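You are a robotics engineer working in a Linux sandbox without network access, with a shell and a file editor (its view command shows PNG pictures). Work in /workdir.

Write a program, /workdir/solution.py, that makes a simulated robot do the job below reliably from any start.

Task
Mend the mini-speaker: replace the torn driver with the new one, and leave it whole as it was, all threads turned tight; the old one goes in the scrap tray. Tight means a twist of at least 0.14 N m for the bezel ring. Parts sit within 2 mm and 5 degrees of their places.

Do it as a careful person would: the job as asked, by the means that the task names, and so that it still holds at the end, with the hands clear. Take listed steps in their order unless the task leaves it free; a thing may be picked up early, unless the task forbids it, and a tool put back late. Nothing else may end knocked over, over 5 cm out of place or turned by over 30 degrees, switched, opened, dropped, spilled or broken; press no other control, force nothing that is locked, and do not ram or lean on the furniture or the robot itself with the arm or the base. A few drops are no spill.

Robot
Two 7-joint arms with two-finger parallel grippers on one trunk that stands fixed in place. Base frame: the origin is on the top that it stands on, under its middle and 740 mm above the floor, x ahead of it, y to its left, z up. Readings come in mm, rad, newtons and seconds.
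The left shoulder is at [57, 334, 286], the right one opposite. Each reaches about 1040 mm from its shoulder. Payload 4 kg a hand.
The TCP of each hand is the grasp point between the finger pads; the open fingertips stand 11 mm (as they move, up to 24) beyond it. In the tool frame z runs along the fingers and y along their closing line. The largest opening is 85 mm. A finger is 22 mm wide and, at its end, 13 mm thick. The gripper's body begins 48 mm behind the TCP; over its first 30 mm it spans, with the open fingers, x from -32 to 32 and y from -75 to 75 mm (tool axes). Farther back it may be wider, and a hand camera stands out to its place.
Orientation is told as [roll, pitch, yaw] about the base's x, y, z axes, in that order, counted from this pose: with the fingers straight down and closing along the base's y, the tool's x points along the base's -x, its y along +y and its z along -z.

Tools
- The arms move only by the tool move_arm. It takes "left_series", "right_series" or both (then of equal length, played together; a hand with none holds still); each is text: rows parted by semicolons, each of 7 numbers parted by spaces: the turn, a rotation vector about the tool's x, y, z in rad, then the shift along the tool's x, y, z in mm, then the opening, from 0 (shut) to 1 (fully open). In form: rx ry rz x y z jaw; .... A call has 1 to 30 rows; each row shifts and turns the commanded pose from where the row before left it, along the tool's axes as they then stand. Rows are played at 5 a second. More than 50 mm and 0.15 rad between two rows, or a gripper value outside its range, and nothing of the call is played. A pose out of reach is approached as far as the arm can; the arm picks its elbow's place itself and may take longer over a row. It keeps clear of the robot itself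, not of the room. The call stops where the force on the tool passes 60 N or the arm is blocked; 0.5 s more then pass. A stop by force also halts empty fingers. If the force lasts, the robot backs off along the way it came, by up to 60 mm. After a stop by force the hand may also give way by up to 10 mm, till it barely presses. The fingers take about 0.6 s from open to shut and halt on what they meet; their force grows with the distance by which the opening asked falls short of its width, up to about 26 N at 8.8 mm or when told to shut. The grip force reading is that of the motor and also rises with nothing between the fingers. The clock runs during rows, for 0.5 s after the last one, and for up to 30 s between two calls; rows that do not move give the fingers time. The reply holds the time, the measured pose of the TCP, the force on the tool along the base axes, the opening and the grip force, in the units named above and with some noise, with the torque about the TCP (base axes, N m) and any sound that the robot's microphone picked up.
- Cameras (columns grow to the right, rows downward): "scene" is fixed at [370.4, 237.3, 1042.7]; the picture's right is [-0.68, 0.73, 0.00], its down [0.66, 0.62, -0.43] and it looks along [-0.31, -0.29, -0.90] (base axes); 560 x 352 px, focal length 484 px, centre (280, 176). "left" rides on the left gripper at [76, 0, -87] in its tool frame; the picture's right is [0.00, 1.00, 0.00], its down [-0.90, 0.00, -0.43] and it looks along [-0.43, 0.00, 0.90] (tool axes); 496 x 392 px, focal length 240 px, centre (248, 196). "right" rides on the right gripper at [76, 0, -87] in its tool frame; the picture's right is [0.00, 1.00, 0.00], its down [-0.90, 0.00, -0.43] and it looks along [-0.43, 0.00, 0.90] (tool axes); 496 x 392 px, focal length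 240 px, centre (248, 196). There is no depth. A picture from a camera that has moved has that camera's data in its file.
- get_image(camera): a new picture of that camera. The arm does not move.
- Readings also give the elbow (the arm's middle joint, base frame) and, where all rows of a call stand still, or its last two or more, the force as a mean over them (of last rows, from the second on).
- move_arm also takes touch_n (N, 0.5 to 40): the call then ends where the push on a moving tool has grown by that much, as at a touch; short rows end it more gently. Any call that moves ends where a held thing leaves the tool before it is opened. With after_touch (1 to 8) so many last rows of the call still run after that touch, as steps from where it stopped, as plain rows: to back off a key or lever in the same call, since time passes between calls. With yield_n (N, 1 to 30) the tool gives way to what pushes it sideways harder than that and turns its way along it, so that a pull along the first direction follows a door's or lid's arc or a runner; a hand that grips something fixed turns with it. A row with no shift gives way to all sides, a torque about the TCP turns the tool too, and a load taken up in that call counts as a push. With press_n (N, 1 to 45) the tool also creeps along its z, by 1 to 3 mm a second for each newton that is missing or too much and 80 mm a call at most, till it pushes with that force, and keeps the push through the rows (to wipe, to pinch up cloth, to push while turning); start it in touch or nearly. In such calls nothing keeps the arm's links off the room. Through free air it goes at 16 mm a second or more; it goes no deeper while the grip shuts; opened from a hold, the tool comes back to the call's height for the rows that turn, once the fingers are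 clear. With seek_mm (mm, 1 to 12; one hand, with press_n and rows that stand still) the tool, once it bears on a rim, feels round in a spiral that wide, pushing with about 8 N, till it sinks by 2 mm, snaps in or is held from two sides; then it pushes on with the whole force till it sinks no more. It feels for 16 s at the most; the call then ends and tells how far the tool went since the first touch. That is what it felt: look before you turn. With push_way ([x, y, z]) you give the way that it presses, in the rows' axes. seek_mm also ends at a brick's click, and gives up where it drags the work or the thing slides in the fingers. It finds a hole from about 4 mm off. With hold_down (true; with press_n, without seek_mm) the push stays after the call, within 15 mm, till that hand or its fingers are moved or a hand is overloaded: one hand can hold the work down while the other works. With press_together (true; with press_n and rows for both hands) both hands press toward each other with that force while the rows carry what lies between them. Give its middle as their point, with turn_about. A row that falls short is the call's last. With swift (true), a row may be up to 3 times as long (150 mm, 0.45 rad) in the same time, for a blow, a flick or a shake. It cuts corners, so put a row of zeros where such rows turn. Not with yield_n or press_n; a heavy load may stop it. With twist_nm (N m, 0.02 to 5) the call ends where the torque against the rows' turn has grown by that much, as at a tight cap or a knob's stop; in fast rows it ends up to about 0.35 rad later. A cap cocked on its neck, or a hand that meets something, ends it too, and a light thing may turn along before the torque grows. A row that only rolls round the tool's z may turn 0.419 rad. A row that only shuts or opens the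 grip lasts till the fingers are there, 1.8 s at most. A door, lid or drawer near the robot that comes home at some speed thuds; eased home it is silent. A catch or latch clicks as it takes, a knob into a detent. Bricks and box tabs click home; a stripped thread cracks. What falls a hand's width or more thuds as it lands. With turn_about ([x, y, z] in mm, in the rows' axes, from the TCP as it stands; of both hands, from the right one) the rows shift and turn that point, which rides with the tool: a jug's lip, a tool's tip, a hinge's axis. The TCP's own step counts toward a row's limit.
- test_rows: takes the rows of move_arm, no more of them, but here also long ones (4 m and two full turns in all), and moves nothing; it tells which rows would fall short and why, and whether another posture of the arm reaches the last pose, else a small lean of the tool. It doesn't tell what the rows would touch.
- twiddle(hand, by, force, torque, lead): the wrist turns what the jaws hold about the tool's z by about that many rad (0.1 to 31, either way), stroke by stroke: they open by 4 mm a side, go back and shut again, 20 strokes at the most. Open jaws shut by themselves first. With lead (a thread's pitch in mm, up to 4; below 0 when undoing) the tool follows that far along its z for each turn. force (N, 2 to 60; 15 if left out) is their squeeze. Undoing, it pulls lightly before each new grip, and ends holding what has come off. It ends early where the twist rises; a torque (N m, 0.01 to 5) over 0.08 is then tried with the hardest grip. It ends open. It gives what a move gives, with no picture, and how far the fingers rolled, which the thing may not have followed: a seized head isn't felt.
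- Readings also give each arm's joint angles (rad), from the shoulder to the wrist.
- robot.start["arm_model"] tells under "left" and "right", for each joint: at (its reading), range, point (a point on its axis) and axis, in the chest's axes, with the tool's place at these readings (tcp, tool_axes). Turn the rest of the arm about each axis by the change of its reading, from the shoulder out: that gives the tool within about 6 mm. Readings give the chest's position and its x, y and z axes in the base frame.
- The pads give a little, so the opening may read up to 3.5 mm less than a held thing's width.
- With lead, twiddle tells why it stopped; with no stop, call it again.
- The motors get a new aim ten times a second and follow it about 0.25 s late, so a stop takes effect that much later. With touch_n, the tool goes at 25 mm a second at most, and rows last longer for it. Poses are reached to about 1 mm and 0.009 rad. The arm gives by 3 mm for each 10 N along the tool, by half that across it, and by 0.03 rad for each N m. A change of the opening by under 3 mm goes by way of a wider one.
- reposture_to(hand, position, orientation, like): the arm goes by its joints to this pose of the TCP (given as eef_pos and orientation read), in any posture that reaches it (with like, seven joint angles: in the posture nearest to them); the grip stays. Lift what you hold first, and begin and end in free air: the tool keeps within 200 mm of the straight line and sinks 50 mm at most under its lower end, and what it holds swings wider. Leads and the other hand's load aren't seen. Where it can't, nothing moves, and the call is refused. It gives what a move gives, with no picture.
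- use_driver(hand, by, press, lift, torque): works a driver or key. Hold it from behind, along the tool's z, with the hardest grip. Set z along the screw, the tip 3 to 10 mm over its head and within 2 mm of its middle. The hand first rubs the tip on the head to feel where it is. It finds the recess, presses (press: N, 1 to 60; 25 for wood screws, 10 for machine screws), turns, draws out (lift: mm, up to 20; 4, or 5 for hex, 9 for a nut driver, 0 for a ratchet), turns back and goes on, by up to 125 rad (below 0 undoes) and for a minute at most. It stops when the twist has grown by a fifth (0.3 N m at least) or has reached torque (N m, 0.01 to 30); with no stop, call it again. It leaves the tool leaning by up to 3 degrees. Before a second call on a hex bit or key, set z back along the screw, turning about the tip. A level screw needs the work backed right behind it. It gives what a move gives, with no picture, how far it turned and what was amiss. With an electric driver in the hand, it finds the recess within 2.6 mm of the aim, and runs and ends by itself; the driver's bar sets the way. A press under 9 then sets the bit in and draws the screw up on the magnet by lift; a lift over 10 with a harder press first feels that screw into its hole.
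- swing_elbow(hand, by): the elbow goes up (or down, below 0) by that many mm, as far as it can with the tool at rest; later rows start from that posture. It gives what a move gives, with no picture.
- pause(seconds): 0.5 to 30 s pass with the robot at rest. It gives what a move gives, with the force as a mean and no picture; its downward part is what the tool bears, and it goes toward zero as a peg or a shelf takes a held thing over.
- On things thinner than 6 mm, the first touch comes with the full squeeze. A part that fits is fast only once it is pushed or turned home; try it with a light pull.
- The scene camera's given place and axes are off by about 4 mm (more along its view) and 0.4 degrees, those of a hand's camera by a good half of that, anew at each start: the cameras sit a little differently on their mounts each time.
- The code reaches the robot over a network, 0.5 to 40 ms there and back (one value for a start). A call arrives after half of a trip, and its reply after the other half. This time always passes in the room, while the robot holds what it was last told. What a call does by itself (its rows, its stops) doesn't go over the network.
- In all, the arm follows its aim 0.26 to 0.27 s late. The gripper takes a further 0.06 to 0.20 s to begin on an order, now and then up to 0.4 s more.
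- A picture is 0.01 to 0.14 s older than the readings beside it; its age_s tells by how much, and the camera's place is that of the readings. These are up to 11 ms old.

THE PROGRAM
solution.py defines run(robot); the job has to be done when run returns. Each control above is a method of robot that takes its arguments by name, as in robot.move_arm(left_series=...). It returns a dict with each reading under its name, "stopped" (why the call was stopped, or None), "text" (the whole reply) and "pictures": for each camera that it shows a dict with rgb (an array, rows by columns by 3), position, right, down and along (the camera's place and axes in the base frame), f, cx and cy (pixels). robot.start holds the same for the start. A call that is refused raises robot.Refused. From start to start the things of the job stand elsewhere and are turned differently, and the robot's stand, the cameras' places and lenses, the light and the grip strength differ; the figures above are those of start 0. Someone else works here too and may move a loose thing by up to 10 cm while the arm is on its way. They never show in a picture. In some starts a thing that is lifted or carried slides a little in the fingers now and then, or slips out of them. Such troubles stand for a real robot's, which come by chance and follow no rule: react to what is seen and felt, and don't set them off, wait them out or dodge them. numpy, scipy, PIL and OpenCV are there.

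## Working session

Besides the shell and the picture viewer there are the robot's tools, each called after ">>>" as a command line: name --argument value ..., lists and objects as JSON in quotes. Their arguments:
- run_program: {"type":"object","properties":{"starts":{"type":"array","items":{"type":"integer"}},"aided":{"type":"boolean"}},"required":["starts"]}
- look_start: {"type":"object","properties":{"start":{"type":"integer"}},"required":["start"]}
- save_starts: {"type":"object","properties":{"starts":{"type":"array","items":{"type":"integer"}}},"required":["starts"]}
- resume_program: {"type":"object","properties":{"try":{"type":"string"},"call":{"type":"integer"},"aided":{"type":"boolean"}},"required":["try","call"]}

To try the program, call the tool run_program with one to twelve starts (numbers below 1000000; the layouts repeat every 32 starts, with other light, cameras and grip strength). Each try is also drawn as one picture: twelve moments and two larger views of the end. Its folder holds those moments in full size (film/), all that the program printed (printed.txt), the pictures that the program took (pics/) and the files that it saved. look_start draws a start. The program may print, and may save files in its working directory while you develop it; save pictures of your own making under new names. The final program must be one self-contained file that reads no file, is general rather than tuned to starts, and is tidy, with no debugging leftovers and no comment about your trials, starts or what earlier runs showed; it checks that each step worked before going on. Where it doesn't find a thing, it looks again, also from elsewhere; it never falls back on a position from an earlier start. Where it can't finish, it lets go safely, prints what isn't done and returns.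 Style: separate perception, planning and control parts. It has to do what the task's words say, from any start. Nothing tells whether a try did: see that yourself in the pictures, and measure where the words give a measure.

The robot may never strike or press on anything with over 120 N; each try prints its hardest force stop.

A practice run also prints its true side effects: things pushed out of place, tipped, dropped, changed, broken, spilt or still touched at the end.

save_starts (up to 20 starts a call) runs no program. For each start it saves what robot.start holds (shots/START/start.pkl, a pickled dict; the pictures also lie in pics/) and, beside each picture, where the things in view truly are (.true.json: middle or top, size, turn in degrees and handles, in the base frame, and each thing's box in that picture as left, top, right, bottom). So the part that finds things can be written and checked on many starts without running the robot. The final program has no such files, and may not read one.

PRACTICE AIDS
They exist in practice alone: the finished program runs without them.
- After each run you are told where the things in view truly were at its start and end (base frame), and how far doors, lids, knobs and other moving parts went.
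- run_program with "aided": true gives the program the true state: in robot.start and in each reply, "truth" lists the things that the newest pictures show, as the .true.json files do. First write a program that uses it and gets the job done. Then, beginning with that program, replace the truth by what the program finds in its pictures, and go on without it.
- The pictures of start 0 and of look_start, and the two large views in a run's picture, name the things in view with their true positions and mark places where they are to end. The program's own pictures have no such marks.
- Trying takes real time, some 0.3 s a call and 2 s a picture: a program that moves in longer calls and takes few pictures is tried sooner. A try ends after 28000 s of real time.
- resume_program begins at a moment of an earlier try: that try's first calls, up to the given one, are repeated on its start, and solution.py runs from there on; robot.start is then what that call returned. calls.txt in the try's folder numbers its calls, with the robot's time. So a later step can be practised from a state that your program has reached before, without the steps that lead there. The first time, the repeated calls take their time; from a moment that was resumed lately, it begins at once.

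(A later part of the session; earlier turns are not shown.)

```bash
cd /workdir; sed -n 28,100p runs/020_start8/trace.txt | cut -c1-150
```

```text
46.8 l [149.0, -36.2, 115.3] [0.0, 0.0, -0.871] F [-0.8, -0.1, 0.2] M 0.0 w 49.2 el 650 {}  
47.5 l [149.1, -36.6, 115.7] [0.0, 0.0, -0.871] F [-0.5, 0.2, 1.2] M 0.0 w 49.2 el 652 {}  
48.7 l [149.1, -37.4, 115.9] [0.0, 0.0, -0.88] F [-0.5, -1.0, -0.5] M 0.01 w 49.2 el 651 {}  
49.4 l [148.1, -37.8, 112.5] [0.0, 0.0, -0.871] F [0.0, 0.2, -0.3] M 0.0 w 49.2 el 650 {}  
50.5 l [149.3, -36.8, 99.3] [0.0, 0.0, -0.869] F [1.0, 0.4, 0.8] M -0.02 w 49.2 el 643 {'touch_n': 4}  
51.2 l [148.2, -36.9, 100.3] [0.0, 0.0, -0.871] F [0.0, 0.2, 0.3] M 0.02 w 49.2 el 644 {'touch_n': 4}  
52.0 l [148.3, -37.1, 99.5] [0.0, 0.0, -0.88] F [-0.7, 0.6, 0.0] M 0.02 w 49.2 el 641 {'touch_n': 4}  
52.7 l [149.6, -37.0, 97.6] [0.0, 0.0, -0.871] F [0.0, 0.2, -0.1] M -0.02 w 49.2 el 644 {'touch_n': 3}  
53.8 l [148.7, -37.4, 96.9] [0.0, 0.0, -0.871] F [0.6, 0.2, 0.1] M 0.05 w 49.2 el 638 {'touch_n': 3} stopped in row 1 (left hand): the force on the to
54.9 l [148.8, -37.6, 96.4] [0.0, 0.0, -0.871] F [-1.9, 3.4, 14.3] M 0.01 w 50.5 el 644 {}  
56.8 l [148.1, -38.7, 95.8] [0.009, -0.002, -0.873] F [-1.9, 7.0, 28.8] M 0.04 w 51.9 el 640 {}  
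57.5 l [147.9, -38.9, 95.8] [0.011, -0.004, -0.873] F [-1.8, 5.3, 30.3] M 0.02 w 51.9 el 640 {}  
58.2 l [147.8, -39.1, 95.6] [0.012, -0.004, -0.873] F [-2.2, 5.9, 33.6] M -0.02 w 52.4 el 640 {}  
60.0 l [151.2, -38.6, 95.8] [0.009, -0.009, -0.074] F [3.7, 5.2, 35.1] M -0.07 w 51.8 el 652 {}  
61.5 l [151.2, -38.3, 96.2] [0.005, -0.007, -0.071] F [2.9, 2.3, 17.1] M -0.06 w 50.9 el 650 {}  
62.2 l [150.7, -38.5, 96.2] [0.007, -0.005, -0.071] F [3.4, 2.3, 16.1] M -0.04 w 50.2 el 649 {}  
63.0 l [150.5, -38.3, 96.3] [0.003, -0.005, -0.071] F [4.5, 2.2, 13.5] M -0.04 w 50.2 el 653 {}  
67.1 l [147.1, -38.6, 97.2] [-0.002, 0.0, -2.792] F [-1.8, 1.0, 14.7] M -0.02 w 50.2 el 648 {}  
68.4 l [147.8, -36.7, 100.6] [0.0, 0.002, -2.792] F [-0.7, 0.3, 0.0] M 0.01 w 49.4 el 650 {} stopped in row 4 (left hand): the held thing left the too
69.2 l [147.2, -37.5, 113.9] [0.0, 0.002, -2.791] F [-0.8, 0.7, -0.1] M -0.01 w 49.4 el 656 {}  
75.7 l [148.2, -37.1, 114.9] [0.0, -0.002, -0.607] F [-0.5, -0.4, -0.5] M 0.02 w 49.4 el 660 {}  
76.7 l [148.7, -37.6, 114.8] [0.0, -0.001, -0.876] F [-0.4, -1.2, 0.3] M -0.01 w 49.4 el 652 {}  
77.4 l [148.9, -37.5, 114.6] [0.0, -0.002, -0.873] F [0.6, -0.8, 0.1] M -0.01 w 49.4 el 652 {}  
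78.7 l [146.5, -37.9, 114.7] [0.0, -0.002, -0.875] F [0.0, 0.8, 0.4] M 0.01 w 49.4 el 657 {}  
79.4 l [147.1, -39.9, 112.8] [0.003, 0.007, -0.874] F [0.3, 0.0, -0.2] M 0.01 w 49.4 el 654 {}  
80.5 l [148.1, -38.6, 101.4] [0.0, -0.002, -0.874] F [-0.8, -0.5, -0.5] M -0.02 w 49.4 el 650 {'touch_n': 4}  
81.2 l [148.2, -38.8, 101.8] [-0.002, -0.004, -0.874] F [0.8, 0.0, 0.3] M 0.0 w 49.4 el 650 {'touch_n': 4}  
81.9 l [148.1, -39.3, 100.5] [0.002, 0.004, -0.874] F [-0.1, -0.9, -0.4] M 0.02 w 49.4 el 648 {'touch_n': 4}  
82.8 l [148.1, -38.4, 101.8] [0.0, 0.0, -0.867] F [0.1, -0.2, 1.2] M 0.03 w 49.4 el 652 {'touch_n': 4}  
83.5 l [147.7, -39.9, 101.7] [0.0, 0.0, -0.878] F [0.2, -0.2, -0.1] M 0.0 w 49.4 el 646 {'touch_n': 4}  
84.2 l [147.4, -38.1, 100.9] [0.0, 0.0, -0.869] F [0.3, -0.5, 0.1] M 0.01 w 49.4 el 650 {'touch_n': 4}  
85.0 l [147.9, -39.3, 101.1] [0.0, 0.0, -0.869] F [-0.1, 0.4, -0.1] M 0.03 w 49.4 el 649 {'touch_n': 4}  
85.7 l [147.7, -39.3, 98.9] [0.0, 0.0, -0.878] F [-0.1, -1.0, -0.5] M 0.01 w 49.4 el 646 {'touch_n': 3}  
86.8 l [147.3, -38.6, 98.0] [0.0, 0.0, -0.873] F [-1.1, -0.4, 1.0] M -0.02 w 49.4 el 646 {'touch_n': 3} stopped in row 1 (left hand): the force on the
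87.9 l [147.1, -38.7, 97.6] [0.0, -0.005, -0.873] F [-1.2, 2.6, 13.6] M 0.03 w 50.4 el 647 {}  
92.8 l [148.5, -38.7, 98.5] [-0.005, -0.002, -2.796] F [0.6, 3.9, 17.3] M -0.02 w 51.1 el 648 {}  
94.1 l [146.9, -37.9, 99.9] [-0.001, 0.0, -2.798] F [0.1, 0.3, 0.6] M -0.02 w 49.0 el 648 {} stopped in row 4 (left hand): the held thing left the too
94.9 l [147.4, -38.4, 115.0] [-0.001, 0.0, -2.798] F [-0.3, -0.5, 0.0] M 0.02 w 49.0 el 652 {}  
101.5 l [147.4, -38.8, 115.1] [0.002, 0.0, -0.597] F [-0.3, -0.5, -0.9] M 0.04 w 49.0 el 662 {}  
102.4 l [146.9, -37.9, 115.2] [0.002, 0.0, -0.874] F [0.4, -0.9, 0.0] M 0.02 w 49.0 el 660 {}  
103.1 l [146.9, -38.2, 115.2] [0.002, 0.0, -0.873] F [-0.2, 0.3, -0.5] M -0.02 w 49.0 el 660 {}  
104.3 l [147.8, -38.9, 115.4] [0.002, 0.0, -0.873] F [1.0, -0.1, 0.2] M 0.0 w 49.0 el 659 {}  
105.0 l [147.6, -38.6, 112.9] [0.002, 0.0, -0.873] F [-0.5, 0.1, 0.3] M -0.03 w 49.0 el 659 {}  
106.0 l [147.8, -39.5, 102.9] [-0.007, 0.004, -0.873] F [0.1, 0.5, -0.2] M 0.02 w 49.0 el 651 {'touch_n': 4}  
106.8 l [148.5, -39.7, 101.3] [0.002, 0.0, -0.871] F [-0.3, 1.1, -0.4] M 0.04 w 49.0 el 654 {'touch_n': 4}  
107.5 l [147.2, -40.0, 102.6] [0.002, 0.0, -0.873] F [0.1, 1.0, -0.3] M -0.01 w 49.0 el 652 {'touch_n': 4}  
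108.2 l [148.0, -38.8, 101.3] [0.002, 0.0, -0.871] F [0.8, -0.3, 0.3] M 0.01 w 49.0 el 652 {'touch_n': 4}  
109.0 l [147.9, -38.8, 101.4] [0.002, 0.0, -0.873] F [-1.0, 0.2, -0.4] M -0.02 w 49.0 el 652 {'touch_n': 4}  
109.7 l [148.1, -39.9, 102.0] [-0.002, -0.004, -0.873] F [-0.7, -0.6, 1.0] M 0.0 w 49.0 el 654 {'touch_n': 4}  
110.5 l [148.2, -39.5, 102.0] [0.002, 0.002, -0.873] F [0.6, 0.2, -0.3] M -0.02 w 49.0 el 651 {'touch_n': 4}  
111.2 l [148.1, -39.5, 100.9] [0.002, 0.002, -0.873] F [-0.6, -0.1, -0.4] M 0.02 w 49.0 el 651 {'touch_n': 3}  
111.9 l [146.5, -39.7, 99.1] [-0.009, -0.004, -0.873] F [0.5, -0.3, 2.6] M -0.03 w 49.7 el 650 {'touch_n': 3}  
112.9 l [146.7, -39.5, 99.0] [-0.007, -0.002, -0.873] F [-0.3, 1.0, 0.2] M 0.04 w 49.7 el 650 {'touch_n': 3} stopped in row 1 (left hand): the force o
114.0 l [146.7, -39.5, 98.6] [-0.003, -0.003, -0.873] F [0.0, 3.0, 10.8] M 0.03 w 50.3 el 651 {}  
114.8 l [146.8, -39.5, 98.4] [-0.003, -0.003, -0.873] F [-0.9, 2.9, 14.6] M 0.02 w 50.5 el 651 {}  
119.9 l [147.5, -39.8, 99.4] [-0.002, -0.003, -2.789] F [2.2, 5.9, 14.2] M -0.02 w 51.2 el 640 {}  
121.2 l [146.8, -40.8, 101.6] [0.004, -0.005, -2.791] F [0.3, 0.3, -0.6] M 0.02 w 49.0 el 642 {} stopped in row 5 (left hand): the held thing left the
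122.0 l [146.8, -40.6, 115.3] [0.005, -0.005, -2.791] F [-0.2, -0.1, -0.8] M -0.06 w 49.0 el 648 {}  
128.6 l [146.8, -40.8, 115.3] [0.002, 0.002, -0.602] F [0.0, 0.0, -0.7] M 0.03 w 49.0 el 664 {}  
129.5 l [146.8, -42.1, 114.6] [0.003, 0.002, -0.876] F [-0.7, -0.4, -0.2] M -0.02 w 49.0 el 657 {}  
130.2 l [146.8, -41.6, 115.0] [0.003, 0.002, -0.875] F [0.7, 0.0, 0.8] M -0.01 w 49.0 el 657 {}  
131.5 l [146.8, -41.6, 114.9] [0.003, 0.002, -0.875] F [0.0, -0.3, -0.4] M -0.02 w 49.0 el 657 {}  
132.2 l [145.7, -41.7, 114.6] [0.003, 0.002, -0.875] F [0.5, -0.3, 0.2] M 0.01 w 49.0 el 660 {}  
133.2 l [145.8, -40.2, 103.2] [-0.006, 0.004, -0.874] F [-0.3, -0.1, 0.3] M 0.0 w 49.0 el 654 {'touch_n': 4}  
134.0 l [144.8, -41.3, 103.7] [-0.002, -0.007, -0.874] F [-0.1, 0.6, 0.5] M 0.0 w 49.0 el 656 {'touch_n': 4}  
134.7 l [146.1, -41.3, 102.4] [0.002, 0.0, -0.866] F [-0.2, 0.1, 0.8] M 0.01 w 49.0 el 651 {'touch_n': 4}  
135.4 l [144.6, -41.5, 103.8] [0.002, 0.0, -0.874] F [-1.0, -0.3, -0.2] M -0.02 w 49.0 el 657 {'touch_n': 4}  
136.2 l [145.3, -41.2, 103.7] [0.002, 0.0, -0.874] F [0.7, 0.2, 0.1] M -0.03 w 49.0 el 652 {'touch_n': 4}  
136.9 l [145.5, -39.9, 102.0] [-0.005, 0.005, -0.874] F [0.1, 0.3, 0.7] M 0.01 w 49.0 el 655 {'touch_n': 3}  
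137.7 l [145.3, -41.3, 100.0] [0.003, 0.0, -0.873] F [0.1, -0.2, -0.9] M -0.02 w 49.0 el 653 {'touch_n': 3}  
138.6 l [146.1, -41.8, 100.0] [0.001, 0.0, -0.873] F [0.6, 0.2, 0.9] M -0.03 w 49.0 el 653 {'touch_n': 3} stopped in row 1 (left hand): the force on t
139.8 l [146.1, -42.1, 99.6] [0.002, -0.002, -0.874] F [-1.0, 1.1, 12.3] M 0.0 w 50.4 el 653 {}  
142.1 l [147.2, -41.1, 99.3] [0.0, -0.004, 0.84] F [1.3, 5.3, 12.9] M -0.06 w 50.4 el 660 {}  
```

```bash
cd /workdir && wc -l src/*.py dev/hooks.py && cat src/a_head.py && cat dev/hooks.py && cat dev/build.sh
```

```text
  187 src/a_head.py
  509 src/b_see.py
  244 src/c_plan.py
  135 src/d_arm.py
  390 src/e_job.py
   49 dev/hooks.py
 1514 total
"""Mend the mini-speaker: swap its torn driver for the new one.

The ring is unscrewed, ring and mesh cap are laid aside, the torn driver goes
into the scrap tray, the new one takes its place, and cap and ring go back on.
To turn the ring, the fingertips press on its top face: the press lets the
table hold the body, so that no hand comes near the speaker's buttons.

Units are mm, rad, N and N m, in the robot's base frame, where the table top is
z = 0. A pose is the vector [x, y, z, roll, pitch, yaw] of the TCP. Its yaw is
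not wrapped, so it also tells how far the wrist is wound up.
"""
import copy
import itertools
import math
from typing import NamedTuple

import cv2
import numpy as np
from scipy import ndimage
from scipy.spatial.transform import Rotation


class Trouble(Exception):
    """A step could not be done."""


# =============================================================================
# What is known beforehand: the parts and the robot
# =============================================================================

class Part(NamedTuple):
    name: str
    radius: float
    height: float
    seat: float     # height of its foot on the speaker
    tips: float     # height over its foot down to which the fingertips reach in a grip
    lead_in: float  # how far over its seat its foot can first meet the speaker


RING = Part("bezel ring", 29.5, 30.0, 49.0, 8.0, 24.0)
CAP = Part("mesh cap", 24.0, 10.0, 63.0, 2.5, 4.0)
NEW_DRIVER = Part("new driver", 23.5, 27.0, 39.0, 17.2, 15.0)
TORN_DRIVER = Part("torn driver", 23.5, 27.0, 39.0, 17.2, 15.0)
SPEAKER = Part("speaker", 29.5, 76.0, 0.0, 55.0, 0.0)

SHOULDER_HEIGHT = 46.0   # of the speaker's body; the tight ring rests on it
NECK_HEIGHT = 54.0
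THREAD_PITCH = 1.5
THREAD_LENGTH = 14.2     # rad from tight to free
TRAY = "scrap tray"
TRAY_WALL = 7.0
TRAY_SIZE = (130.0, 100.0)
TRAY_HEIGHT = 28.0
TRAY_FLOOR = 4.0

FULL_OPENING = 85.0
WRIST_LENGTH = 310.0
FINGERS_DOWN = np.diag([-1.0, 1.0, -1.0])


def tip_length(opening):
    """How far the fingertips stand beyond the TCP at this opening."""
    return float(np.interp(opening, [0, 47, 59, 75, 85], [23.8, 21.3, 19.2, 14.8, 10.7]))


def pose_at(xy, z, yaw, roll=0.0, pitch=0.0):
    return np.array([xy[0], xy[1], z, roll, pitch, yaw], float)


def tool_axes(poses):
    """The tool's axes as matrix columns, for one pose or an array of poses."""
    return Rotation.from_euler("xyz", np.asarray(poses)[..., 3:]).as_matrix() @ FINGERS_DOWN


def raised(pose, by):
    return pose + np.array([0, 0, by, 0, 0, 0], float)


def at_height(pose, z):
    return raised(pose, z - pose[2])


def wrapped(angle):
    return (angle + math.pi) % (2 * math.pi) - math.pi


def distance(a, b):
    """Distance between two places, seen from above."""
    return math.hypot(a[0] - b[0], a[1] - b[1])


class Cylinder(NamedTuple):
    """An upright cylinder that stands on the table."""
    centre: np.ndarray
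    radius: float
    top: float

    def gap(self, points):
        across = np.hypot(points[..., 0] - self.centre[0], points[..., 1] - self.centre[1])
        return corner_gap(across - self.radius, points[..., 2] - self.top)

    def top_rim(self):
        return np.array([[self.centre[0] + self.radius * math.cos(angle),
                          self.centre[1] + self.radius * math.sin(angle), self.top]
                         for angle in np.arange(20) * math.pi / 10])


class Block(NamedTuple):
    """A box that stands on the table, turned about the vertical."""
    centre: np.ndarray
    size: tuple
    turn: float
    top: float

    def inset(self, points):
        """How far the points lie inside the outline, seen from above."""
        dx, dy = points[..., 0] - self.centre[0], points[..., 1] - self.centre[1]
        cos, sin = math.cos(self.turn), math.sin(self.turn)
        return -corner_gap(np.abs(cos * dx + sin * dy) - self.size[0] / 2,
                           np.abs(cos * dy - sin * dx) - self.size[1] / 2)

    def gap(self, points):
        return corner_gap(-self.inset(points), points[..., 2] - self.top)


class Tray(Block):
    """An open box: only its walls are in the way."""

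    def gap(self, points):
        beside = np.abs(self.inset(points) - TRAY_WALL / 2) - TRAY_WALL / 2
        return corner_gap(beside, points[..., 2] - self.top)


class Rod(NamedTuple):
    foot: np.ndarray
    head: np.ndarray
    radius: float

    def gap(self, points):
        axis = self.head - self.foot
        along = np.clip((points - self.foot) @ axis / (axis @ axis), 0, 1)
        return np.linalg.norm(points - self.foot - along[..., None] * axis, axis=-1) - self.radius


def corner_gap(a, b):
    """Signed distance to a square corner, from the distances to its two faces."""
    return np.hypot(np.maximum(a, 0), np.maximum(b, 0)) + np.minimum(np.maximum(a, b), 0)


# The robot's camera mast and the feet of its arms stand among the parts.
ROBOT_BODY = (
    Cylinder(np.zeros(2), 50.0, 50.0),
    Block(np.array([-21.0, 0.0]), (188.0, 54.0), 0.0, 112.0),
    Rod(np.array([0.0, 0.0, 110.0]), np.array([-180.0, 0.0, 810.0]), 23.0),
    Cylinder(np.array([60.0, 330.0]), 55.0, 350.0),
    Cylinder(np.array([60.0, -330.0]), 55.0, 350.0),
)


def hand_boxes(opening):
    """Boxes (x, y and z ranges in the tool frame) that enclose fingers, hand and cameras."""
    tip, half = tip_length(opening), opening / 2
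    fingers = [((-11.5, 11.5), (half, half + 13), (tip - 38, tip)),
               ((-19.5, 19.5), (half - 2, half + 24), (tip - 52, tip - 38)),
               ((-19.5, 19.5), (0, half + 33), (-78, tip - 52))]
    mirrored = [(x, (-y[1], -y[0]), z) for x, y, z in fingers]
    return fingers + mirrored + [((-32, 32), (-40, 40), (-100, -48)),
                                 ((32, 98), (-17, 17), (-114, -70)),
                                 ((-64, 40), (-34, 34), (-145, -98)),
                                 ((-42, 80), (-47, 47), (-185, -135)),
                                 ((-42, 42), (-42, 42), (-350, -185))]


class Load(NamedTuple):
    """A part in the fingers, with the middle of its foot and its upward axis in the tool frame."""
    part: Part
    foot: np.ndarray
    axis: np.ndarray
    width: float

    def rims(self, heights, count=16):
        """Points around the part at these heights over its foot, in the tool frame."""
        across = np.cross([0.0, 1.0, 0.0], self.axis)
        across /= np.linalg.norm(across)
        angles = np.linspace(0, 2 * math.pi, count, endpoint=False)[:, None]
        rim = np.cos(angles) * across + np.sin(angles) * np.cross(self.axis, across)
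        return np.vstack([self.foot + h * self.axis + self.part.radius * rim for h in heights])


# ---- development hooks
import pickle as _pk, traceback as _tb
np.set_printoptions(precision=2,suppress=True,linewidth=200)
_LOG=[]; _T={}; _F=open('notes.txt','w'); _ST={}
def note(*a):
    t=_ST['rd'].values['time'] if 'rd' in _ST else 0
    print('%6.1f'%t,*[('%.2f'%x if isinstance(x,float) else x) for x in a],file=_F,flush=True)
_ri=Readings.__init__
def _init(self,robot): _ri(self,robot); _ST['rd']=self
Readings.__init__=_init
_rc=Readings.call
_C=open('trace.txt','w')
def _call(self,name,**k):
    r=_rc(self,name,**k); h='left' if 'left_series' in k or k.get('hand')=='left' else 'right'; v=self.values
    print(v['time'],h[0],v[h+'_eef_pos'],v[h+'_orientation'],'F',v[h+'_wrist_force'],'M',v[h+'_moment'][2],'w',v[h+'_width'],'el',round(v[h+'_elbow'][2]),{a:b for a,b in k.items() if 'series' not in a},(r or '')[:80],
          ' / '.join(l for l in v['text'].split('\n') if not l.startswith(('left','right','chest','time','stopped'))),file=_C,flush=True)
    return r
Readings.call=_call
def _picture(self):
    r=self.readings.robot.get_image(camera=self.hand); _ST['pic']=dict(r['pictures'][self.hand]); _ST['truth']=r.get('truth',[])
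    return r['pictures'][self.hand]
Arm.picture=_picture
_look=Worker.look
_NAMES={'speaker':'mini-speaker body'}
def _wlook(self):
    before={p.name:v for p,v in self.world.places.items()}; stack=[p.name for p in self.world.stack]
    seen=_look(self); T={t['name']:t for t in _ST['truth']}; o=[]
    for p,v in self.world.places.items():
        t=T.get(_NAMES.get(p.name,p.name))
        if p in seen: o.append('%s %s'%(p.name[:4],np.round(v,1))+(' err %s'%np.round(v[:2]-t['centre'][:2],1) if t else ''))
        elif v is None: o.append(p.name[:4]+' LOST')
    if TRAY in seen: o.append('tray %s'%np.round(self.world.tray.centre))
    for n,t in T.items():
        if 'centre' in t and any(k in n for k in('body','bezel','cap','new d','torn d')) and t.get('tilt',0)>4: o.append('TILT %s %s %s'%(n,t['centre'],t['tilt']))
    note('look',len(_LOG),*o)
    ld=self.arm.load
    _LOG.append(dict(pic=_ST['pic'],truth=_ST['truth'],hand=self.arm.hand,pose=self.arm.pose,opening=self.arm.opening,error=self.eye.error.copy(),calibrated=self.eye.calibrated,
        load=ld and (ld.part.name,ld.foot,ld.axis,ld.width),before=before,stack=stack,after={p.name:v for p,v in self.world.places.items()},time=self.arm.readings.values['time'],in_tool=tuple(self.eye.in_tool)))
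    return seen
Worker.look=_wlook
_run=run
def run(robot):
    _ti=Trouble.__init__
    def ti(self,*a): _ti(self,*a); note('TROUBLE',*a,[f.name for f in _tb.extract_stack()[-6:-1]])
    Trouble.__init__=ti
    try: _run(robot)
    finally: _pk.dump(_LOG,open('log.pkl','wb'))
cd /workdir; cat src/[a-e]_*.py dev/hooks.py > solution.py; python3 -m py_compile solution.py
```

```bash
cd /workdir && cat src/b_see.py
```

```text
# =============================================================================
# Perception
# =============================================================================

TABLE_COLOUR = np.array([0.845, 1.0, 0.865], np.float32)
FULL_CONTRAST = {"light": 0.16, "green": 0.04, "teal": 0.10}
GOOD_FIT = 0.72
WORK_AREA = (np.array([150.0, 0.0]), (220.0, 350.0))   # middle and half sides


def colour_cues(rgb):
    """Brightness, and how much greener and bluer than grey each pixel is."""
    red, green, blue = np.moveaxis(rgb, -1, 0)
    return {"light": (red + green + blue) / 3, "green": green - (red + blue) / 2,
            "teal": blue - red}


def balanced(rgb):
    """The picture scaled so that the table, its greenest large surface, has its known colour."""
    rgb = np.asarray(rgb, np.float32)
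    small = cv2.blur(rgb, (5, 5))[::4, ::4]
    cues = colour_cues(small)
    green = cues["green"] / (cues["light"] + 1)
    plain = (cues["light"] > 25) & (np.abs(cues["teal"]) < 0.3 * cues["light"]) & (green < 0.35)
    if plain.sum() < 50:
        return rgb / 128
    table = plain & (green > np.percentile(green[plain], 90) - 0.04)
    return rgb * TABLE_COLOUR / np.median(small[table], axis=0)


def colour_classes(rgb):
    """For each colour of the job, a picture of where it shows."""
    rgb = cv2.GaussianBlur(rgb, (0, 0), 0.8)
    cues = colour_cues(rgb)
    light = cues["light"]
    green, teal = cues["green"] / (light + 0.04), cues["teal"] / (light + 0.04)
    red = rgb[..., 0] > 1.75 * np.maximum(rgb[..., 1], rgb[..., 2]) + 0.05
    return {"table": (green > 0.085) & (green < 0.3) & (np.abs(teal) < 0.16) & (light > 0.2),
            "dark": (light < 0.62) & (green < 0.11) & (np.abs(teal) < 0.2),
            "metal": (light > 0.4) & (green < 0.1) & (np.abs(teal) < 0.15),
            "teal": teal > 0.2,
            "brown": (teal < -0.2) & (green < 0.1) & ~red,
            "red": red}


class Camera(NamedTuple):
    position: np.ndarray
    axes: np.ndarray    # rows: right, down, along
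    focal: float
    centre: np.ndarray

    def project(self, points):
        local = (points - self.position) @ self.axes.T
        return self.centre + self.focal * local[..., :2] / np.maximum(local[..., 2:], 1.0)

    def remounted(self, error):
        """The camera shifted (3 values) and turned (3 values) along its own axes."""
        turn = Rotation.from_rotvec(error[3:]).as_matrix()
        return self._replace(position=self.position + error[:3] @ self.axes,
                             axes=turn.T @ self.axes)

    def in_frame(self, origin, axes):
        """The same camera, told in another frame."""
        return self._replace(position=(self.position - origin) @ axes, axes=self.axes @ axes)


def camera_of(picture):
    return Camera(np.array(picture["position"], float),
                  np.array([picture[key] for key in ("right", "down", "along")], float),
                  picture["f"], np.array([picture["cx"], picture["cy"]]) - 0.5)


class View:
    """A picture with its camera, its colour cues and what the hand hides in it."""

    def __init__(self, rgb, camera):
        rgb = balanced(rgb)
        self.camera = camera
        self.cues = colour_cues(cv2.GaussianBlur(rgb, (0, 0), 0.6))
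        self.classes = colour_classes(rgb)
        self.clear = np.ones(rgb.shape[:2], np.uint8)

    def with_camera(self, camera):
        view = copy.copy(self)
        view.camera = camera
        return view

    def hide(self, points):
        """Marks the outline of a convex thing as hiding the picture."""
        pixels = np.clip(self.camera.project(points), -4000, 4000).round().astype(np.int32)
        outline = cv2.convexHull(pixels)
        self.clear = self.clear.copy()
        cv2.fillConvexPoly(self.clear, outline, 0)
        cv2.polylines(self.clear, [outline], True, 0, 5)

    def lookup(self, layer, pixels):
        """The layer's values at the nearest pixels; zero outside the picture."""
        columns, rows = np.moveaxis(np.rint(pixels).astype(int), -1, 0)
        inside = (rows >= 3) & (columns >= 3) & (rows < layer.shape[0] - 3) \
            & (columns < layer.shape[1] - 3)
        return layer[rows * inside, columns * inside] * inside

    def sample(self, cue, pixels):
        return ndimage.map_coordinates(self.cues[cue], [pixels[..., 1], pixels[..., 0]],
                                       order=1, mode="nearest")

    def sees(self, points, solids=()):
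        """Which points are in the picture, with neither the hand nor a solid before them."""
        seen = self.lookup(self.clear, self.camera.project(points)) > 0
        if solids:
            shares = np.linspace(0.0, 1.0, 28)[1:].reshape(-1, *[1] * points.ndim) ** 1.5
            rays = points + shares * (self.camera.position - points)
            for solid in solids:
                seen &= solid.gap(rays).min(axis=0) > 1.0
        return seen


class Rim(NamedTuple):
    """A circular edge of a part. Going outward in the picture, its cue rises or falls."""
    radius: float
    height: float
    cue: str
    rise: int
    side: int = 0        # it shows all round (0), only facing the camera (1) or only behind (-1)
    sharp: bool = True   # exact enough to measure by


class Band(NamedTuple):
    """A circle on a part's surface that has one colour."""
    radius: float
    height: float
    colour: str
    side: int = 0


class Shape(NamedTuple):
    """How a round thing looks. Its blinds are cylinders (radius, foot, top) that hide marks."""
    rims: tuple
    bands: tuple
    blinds: tuple = ()


DRIVER_RIMS = (Rim(18.65, 27.0, "light", 1), Rim(23.5, 24.0, "green", 1, -1, sharp=False))
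SHAPES = {
    RING: Shape((Rim(19.7, 30.0, "green", -1), Rim(29.4, 29.3, "green", 1)),
                (Band(22.5, 30.0, "metal"), Band(26.5, 30.0, "metal"))),
    CAP: Shape((Rim(23.7, 10.0, "light", 1, -1), Rim(23.7, 0.0, "light", 1, 1)),
               (Band(3.0, 10.0, "dark"), Band(12.0, 10.0, "dark"), Band(21.5, 10.0, "dark"))),
    NEW_DRIVER: Shape(DRIVER_RIMS + (Rim(4.2, 22.0, "light", -1, sharp=False),),
                      (Band(10.0, 25.0, "dark"), Band(15.0, 26.0, "dark"))),
    TORN_DRIVER: Shape(DRIVER_RIMS[:1] + (Rim(23.5, 24.0, "teal", 1, -1, sharp=False),),
                       (Band(3.0, 25.0, "brown"), Band(21.5, 25.0, "brown"))),
    SPEAKER: Shape((Rim(19.7, 76.0, "light", 1), Rim(29.4, 75.3, "green", 1),
                    Rim(29.5, 45.5, "teal", 1, 1, sharp=False)),
                   (Band(8.0, 74.0, "dark"), Band(14.0, 74.0, "dark"), Band(24.5, 76.0, "metal"),
                    Band(29.5, 30.0, "teal", 1))),
}
# The speaker without its ring, whatever else is on it.
OPEN_BODY = Shape((Rim(29.5, 46.0, "teal", -1), Rim(25.0, 46.0, "teal", 1, 1)),
                  (Band(27.3, 46.0, "teal"),),
                  ((25.0, 46.0, 54.0), (24.0, 54.0, 73.0)))


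def mark_points(mark, shape, feet, eye, count):
    """Points of a rim or band for each foot place, and which of them the shape itself shows."""
    angles = np.linspace(0, 2 * math.pi, count, endpoint=False)
    outward = np.stack([np.cos(angles), np.sin(angles), np.zeros(count)], axis=1)
    offsets = mark.radius * outward + [0, 0, mark.height]
    points = feet[..., None, :] + offsets
    sight = eye - points
    slope = sight[..., :2] / np.maximum(sight[..., 2:], 1.0)
    facing = (slope * outward[:, :2]).sum(axis=-1)
    shown = {0: np.ones_like(facing, bool), 1: facing > 0.08, -1: facing < 0.0}[mark.side]
    for radius, foot, top in shape.blinds:
        if mark.radius > radius + 0.5:
            nearest = -mark.radius * facing / ((slope ** 2).sum(axis=-1) + 1e-9)
            climb = np.clip(nearest, foot - mark.height, top - mark.height)
            passing = np.linalg.norm(offsets[:, :2] + climb[..., None] * slope, axis=-1)
            shown &= passing > radius + 1.2
    return points, outward, shown


def shares_of(values, shown):
    """Mean of the values that are shown, and a weight that falls where few are."""
    count = shown.sum(axis=-1)
    return (values * shown).sum(axis=-1) / np.maximum(count, 1), \
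        np.minimum(count / shown.shape[-1] / 0.3, 1.0)


def weighted_mean(shares):
    values, weights = np.array(shares).swapaxes(0, 1)
    return (values * weights).sum(axis=0) / np.maximum(weights.sum(axis=0), 0.6 * len(shares))


def band_shares(view, shape, feet, solids=()):
    shares = []
    for band in shape.bands:
        points, _, shown = mark_points(band, shape, feet, view.camera.position, 14)
        right = view.lookup(view.classes[band.colour], view.camera.project(points))
        shares.append(shares_of(right, shown & view.sees(points, solids)))
    return shares


def rim_shares(view, shape, feet, reach):
    """How well the contrast across each rim fits, judged from reach inside and outside it."""
    shares = []
    for rim in shape.rims:
        points, outward, shown = mark_points(rim, shape, feet, view.camera.position, 24)
        inner, outer = (view.camera.project(points + way * reach * outward) for way in (-1, 1))
        light = view.sample("light", inner) + view.sample("light", outer) + 0.1
        contrast = rim.rise * (view.sample(rim.cue, outer) - view.sample(rim.cue, inner)) / light
        shares.append(shares_of(np.clip(contrast / FULL_CONTRAST[rim.cue], -1, 1),
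                                shown & view.sees(points)))
    return shares


class Trace(NamedTuple):
    """Where the points of a rim were found in a picture."""
    offsets: np.ndarray   # the points, from the part's foot
    pixels: np.ndarray
    normals: np.ndarray
    looked_for: float     # share of the rim that was in sight
    found: float          # share of the rim that was found

    def misses(self, camera, foot, turn=np.eye(3)):
        pixels = camera.project(foot + self.offsets @ turn.T)
        return ((pixels - self.pixels) * self.normals).sum(axis=1)


def trace_rim(view, shape, rim, foot, reach, solids=(), turn=np.eye(3)):
    """Looks across a rim, reach pixels to either side, for the edge that it makes."""
    count = 72
    camera = view.camera.in_frame(foot, turn)
    offsets, outward, shown = mark_points(rim, shape, np.zeros(3), camera.position, count)
    shown &= view.sees(foot + offsets @ turn.T, solids)
    pixels = camera.project(offsets)
    along = np.roll(pixels, -1, axis=0) - np.roll(pixels, 1, axis=0)
    along /= np.linalg.norm(along, axis=1, keepdims=True) + 1e-9
    normals = along[:, ::-1] * [1, -1]
    normals *= np.sign(((camera.project(offsets + outward) - pixels) * normals).sum())

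    across = np.arange(-reach - 1.5, reach + 1.6, 0.5)
    grid = pixels[:, None, None] + across[:, None, None] * normals[:, None, None] \
        + np.array([-1.0, 0.0, 1.0])[:, None] * along[:, None, None]
    profile = view.sample(rim.cue, grid).mean(axis=2)
    light = 2 * view.sample("light", grid).mean(axis=(1, 2)) + 0.1
    slope = rim.rise * (profile[:, 4:] - profile[:, :-4])
    peak = slope[:, 1:-1].argmax(axis=1) + 1
    before, top, after = (slope[np.arange(count), peak + step] for step in (-1, 0, 1))
    found = shown & (top >= np.maximum(before, after)) \
        & (top / light > 0.3 * FULL_CONTRAST[rim.cue])
    shift = across[peak + 2] + 0.25 * (after - before) / np.maximum(2 * top - before - after, 1e-6)
    return Trace(offsets[found], (pixels + shift[:, None] * normals)[found], normals[found],
                 shown.mean(), found.mean())


def robust_fit(misses, start, spread, rounds=6):
    """The values near start (give or take spread) for which the misses, in pixels, are least."""
    values, spread = np.array(start, float), np.array(spread, float)
    for _ in range(rounds):
        now = misses(values)
        slopes = np.stack([(misses(values + step) - now) / 1e-3
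                           for step in 1e-3 * np.diag(spread)], axis=1)
        weights = 1.0 / (1.0 + (now / 0.5) ** 2)
        normal = slopes.T @ (slopes * weights[:, None]) + np.eye(len(values))
        pull = slopes.T @ (weights * now) + (values - start) / spread
        values = values - spread * np.linalg.solve(normal, pull)
    return values


class Sighting(NamedTuple):
    foot: np.ndarray
    quality: float   # 1 where every mark of the shape is seen in its place


def fit_quality(view, shape, foot, solids=(), turn=np.eye(3)):
    traces = [trace_rim(view, shape, rim, foot, 1.0 if rim.sharp else 2.0, solids, turn)
              for rim in shape.rims]
    rims = [(t.found / max(t.looked_for, 1e-3), min(t.looked_for / 0.3, 1.0)) for t in traces]
    return float(min(weighted_mean(rims),
                     0.2 + weighted_mean(band_shares(view, shape, foot, solids))))


def measure(view, shape, foot, solids=(), height_spread=0.05):
    """Fits a shape that is known to be within a few pixels of this foot place."""
    height = foot[2]
    for reach in (3.5, 2.0, 1.5):
        traces = [trace_rim(view, shape, rim, foot, reach, solids)
                  for rim in shape.rims if rim.sharp]
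        foot = robust_fit(
            lambda place: np.concatenate([t.misses(view.camera, place) for t in traces]),
            [foot[0], foot[1], height], [10.0, 10.0, height_spread])
    return Sighting(foot, fit_quality(view, shape, foot, solids))


def grid_around(centre, span, step):
    ticks = [np.arange(-half, half + step / 2, step) for half in np.broadcast_to(span, 2)]
    return np.stack(np.meshgrid(*ticks, indexing="ij"), axis=-1) + centre[:2]


def search(view, shape, centre, span, height=0.0, solids=(), height_spread=0.05):
    """Sightings of a shape within span of a place, the best first."""
    places = grid_around(centre, span, 2.5).reshape(-1, 2)
    feet = np.column_stack([places, np.full(len(places), height)])
    colour = weighted_mean(band_shares(view, shape, feet))
    likely = np.argsort(-colour)[:4000]
    feet = feet[likely]
    score = colour[likely] + 2 * weighted_mean(rim_shares(view, shape, feet, 2.0))
    sightings = []
    while len(sightings) < 4 and score.max() > 1.0:
        foot = feet[score.argmax()]
        score[np.linalg.norm(feet - foot, axis=1) < 12] = 0
        sightings.append(measure(view, shape, foot, solids, height_spread))
    return sorted(sightings, key=lambda sighting: -sighting.quality)


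def find_tray(view, solids):
    """The red tray, as the rectangle that covers most red and least else; None if not seen."""
    step = 2.5
    places = grid_around(*WORK_AREA, step)
    points = np.dstack([places, np.full(places.shape[:2], TRAY_HEIGHT)])
    seen = view.sees(points)
    red = view.lookup(view.classes["red"], view.camera.project(points)) & seen
    near = ndimage.binary_dilation(red, iterations=16) & seen
    seen[near] = view.sees(points[near], solids)
    evidence = np.where(red, 1.0, -1.0).astype(np.float32) * seen
    window = grid_around(np.zeros(2), 85.0, step)
    best_score, best = 0.0, None
    for turn in np.arange(0, math.pi, math.pi / 36):
        cover = Tray(np.zeros(2), TRAY_SIZE, turn, TRAY_HEIGHT).inset(window) > 0
        scores = cv2.filter2D(evidence, -1, cover.astype(np.float32) / cover.sum(),
                              borderType=cv2.BORDER_CONSTANT)
        if scores.max() > best_score:
            best_score = scores.max()
            best = Tray(places[scores > best_score - 0.005].mean(axis=0), TRAY_SIZE, turn,
                        TRAY_HEIGHT)
    return best if best_score > 0.4 else None


class Eye:
    """One hand's camera, and the error of its mount."""

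    MOUNT_SPREAD = (3.0, 3.0, 6.0, 0.005, 0.005, 0.005)

    def __init__(self, start, hand):
        pose = np.array([*start[f"{hand}_eef_pos"], *start[f"{hand}_orientation"]], float)
        self.in_tool = camera_of(start["pictures"][hand]).in_frame(pose[:3], tool_axes(pose))
        self.error = np.zeros(6)
        self.calibrated = False

    def views(self, picture, opening, load):
        """The picture as a view of the room, and as a view of the load in the tool frame."""
        of_load = View(picture["rgb"], self.in_tool.remounted(self.error))
        for box in hand_boxes(opening)[:7]:
            of_load.hide(np.array(list(itertools.product(*box)), float))
        of_room = of_load.with_camera(of_load.camera)
        if load:
            of_room.hide(load.rims([0, load.part.height]))
        return of_room.with_camera(camera_of(picture).remounted(self.error)), of_load

    def calibrate(self, sightings, shape, height, solids):
        """Finds the mount's error from (view, foot) pairs of one thing that stood still.

        Tells whether the views then agree on the thing's place."""
        traced = [(view.camera, trace_rim(view, shape, rim, foot, 1.5, solids))
                  for view, foot in sightings for rim in shape.rims if rim.sharp]

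        def misses(values):
            foot = np.append(values[6:], height)
            return [trace.misses(camera.remounted(values[:6]), foot) for camera, trace in traced]

        place = np.mean([foot[:2] for _, foot in sightings], axis=0)
        values = robust_fit(lambda values: np.concatenate(misses(values)),
                            [*np.zeros(6), *place], [*self.MOUNT_SPREAD, 20.0, 20.0], rounds=20)
        if max(np.abs(miss).mean() for miss in misses(values) if len(miss) > 15) < 0.9:
            self.error, self.calibrated = self.error + values[:6], True
        return self.calibrated


def measure_load(view, load):
    """Where the load sits in the fingers now, with the quality of that fit."""
    shape = SHAPES[load.part]

    def frame(tilt):
        return Rotation.from_rotvec([0.0, tilt, 0.0]).as_matrix() @ FINGERS_DOWN

    values = np.append(load.foot, math.atan2(-load.axis[0], -load.axis[2]))
    expected = values.copy()
    for reach in (5.0, 3.0, 1.5):
        traces = [trace_rim(view, shape, rim, values[:3], reach, (), frame(values[3]))
                  for rim in shape.rims if rim.sharp]
        values = robust_fit(
            lambda v: np.concatenate([t.misses(view.camera, v[:3], frame(v[3])) for t in traces]),
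            expected, [3.0, 1.0, 2.0, 0.03])
    upright = view.with_camera(view.camera.in_frame(values[:3], frame(values[3])))
    return (Load(load.part, values[:3], frame(values[3])[:, 2], load.width),
            fit_quality(upright, shape, np.zeros(3)))


class TableMap:
    """Where the table was seen bare, and where something unknown stands on it."""

    STEP = 5.0
    SLOPE = 2.2       # unknown things are taken to rise this steeply, as the leaflet does
    TALLEST = 275.0

    def __init__(self):
        self.places = grid_around(np.array([200.0, 0.0]), (400.0, 500.0), self.STEP)
        self.bare = np.zeros(self.places.shape[:2], bool)
        self.covered = np.zeros_like(self.bare)
        self.explained = np.zeros_like(self.bare)
        self.depth = np.full(self.bare.shape, 1000.0)

    def note(self, view, solids):
        points = np.dstack([self.places, np.zeros(self.bare.shape)])
        framed = view.sees(points)
        green = view.lookup(view.classes["table"], view.camera.project(points)) & framed
        self.bare |= green
        rest = framed & ~self.bare
        shaded = np.zeros_like(rest)
        shaded[rest] = ~view.sees(points[rest], solids)
        shaded = ndimage.binary_dilation(shaded, iterations=2)
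        self.explained |= shaded
        self.covered |= rest & ~shaded
        unknown = ~self.bare & (self.covered | ~self.explained)
        unknown = ndimage.binary_opening(unknown, np.ones((4, 4)), border_value=1)
        self.depth = self.STEP * (ndimage.distance_transform_edt(unknown)
                                  - ndimage.distance_transform_edt(~unknown))

    def at(self, layer, points):
        cells = np.rint((points[..., :2] - self.places[0, 0]) / self.STEP).astype(int)
        cells = np.clip(cells, 0, np.array(layer.shape) - 1)
        return layer[cells[..., 0], cells[..., 1]]

    def gap(self, points):
        over = points[..., 2] - self.SLOPE * self.at(self.depth, points)
        return np.maximum(over / math.hypot(1, self.SLOPE), points[..., 2] - self.TALLEST)

    def bare_radius(self, points):
        """How far around these places the table is bare."""
        bare = ndimage.binary_closing(self.bare, np.ones((3, 3)))
        return self.at(self.STEP * ndimage.distance_transform_edt(bare), points)


class World:
    """What is known about the things on the table; each new picture corrects it."""

    def __init__(self):
        self.stack = [TORN_DRIVER, CAP, RING]              # on the speaker, from below
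        self.places = {SPEAKER: None, NEW_DRIVER: None}    # feet of what stands on the table
        self.tray = None
        self.table = TableMap()
        self.idle_hand = None

    def height_of(self, part):
        if part is not SPEAKER:
            return part.height
        return self.stack[-1].seat + self.stack[-1].height if self.stack else NECK_HEIGHT

    def shape_of(self, part):
        return OPEN_BODY if part is SPEAKER and RING not in self.stack else SHAPES[part]

    def solids(self, ignore=()):
        solids = [Cylinder(foot[:2], part.radius, foot[2] + self.height_of(part))
                  for part, foot in self.places.items() if foot is not None and part not in ignore]
        return [*ROBOT_BODY, *solids, *([self.tray] if self.tray else [])]

    def obstacles(self, ignore=()):
        return [*self.solids(ignore), self.table, *([self.idle_hand] if self.idle_hand else [])]

    def sight(self, view, part, centre, span, height_spread):
        """The part's foot, if it is seen standing free within span of this place."""
        solids = self.solids([part])
        for foot, quality in search(view, self.shape_of(part), centre, span, 0.0, solids,
                                    height_spread):
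            free = all(solid.gap(foot) > part.radius - 12 for solid in solids)
            if quality > GOOD_FIT and free:
                return foot
        return None

    def update(self, view, calibrated):
        """Corrects the places from a view, and returns the things that it shows."""
        seen = set()
        for part, foot in self.places.items():
            spread = 0.05 if calibrated else 6.0
            if part is SPEAKER and RING in self.stack:
                spread = max(spread, 2.0)
            found = None
            if foot is not None:
                top = Cylinder(foot, part.radius, self.height_of(part)).top_rim()
                in_sight = view.sees(top, self.solids([part])).mean()
                if in_sight < 0.3:
                    continue
                found = self.sight(view, part, foot, 10.0, spread)
                if found is None and in_sight < 0.9:
                    continue
            if found is None:
                found = self.sight(view, part, *WORK_AREA, spread)
            self.places[part] = found
            if found is not None:
                seen.add(part)
        tray = find_tray(view, [solid for solid in self.solids() if solid is not self.tray])
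        if tray:
            self.tray = tray
            seen.add(TRAY)
        self.table.note(view, self.solids())
        return seen
```

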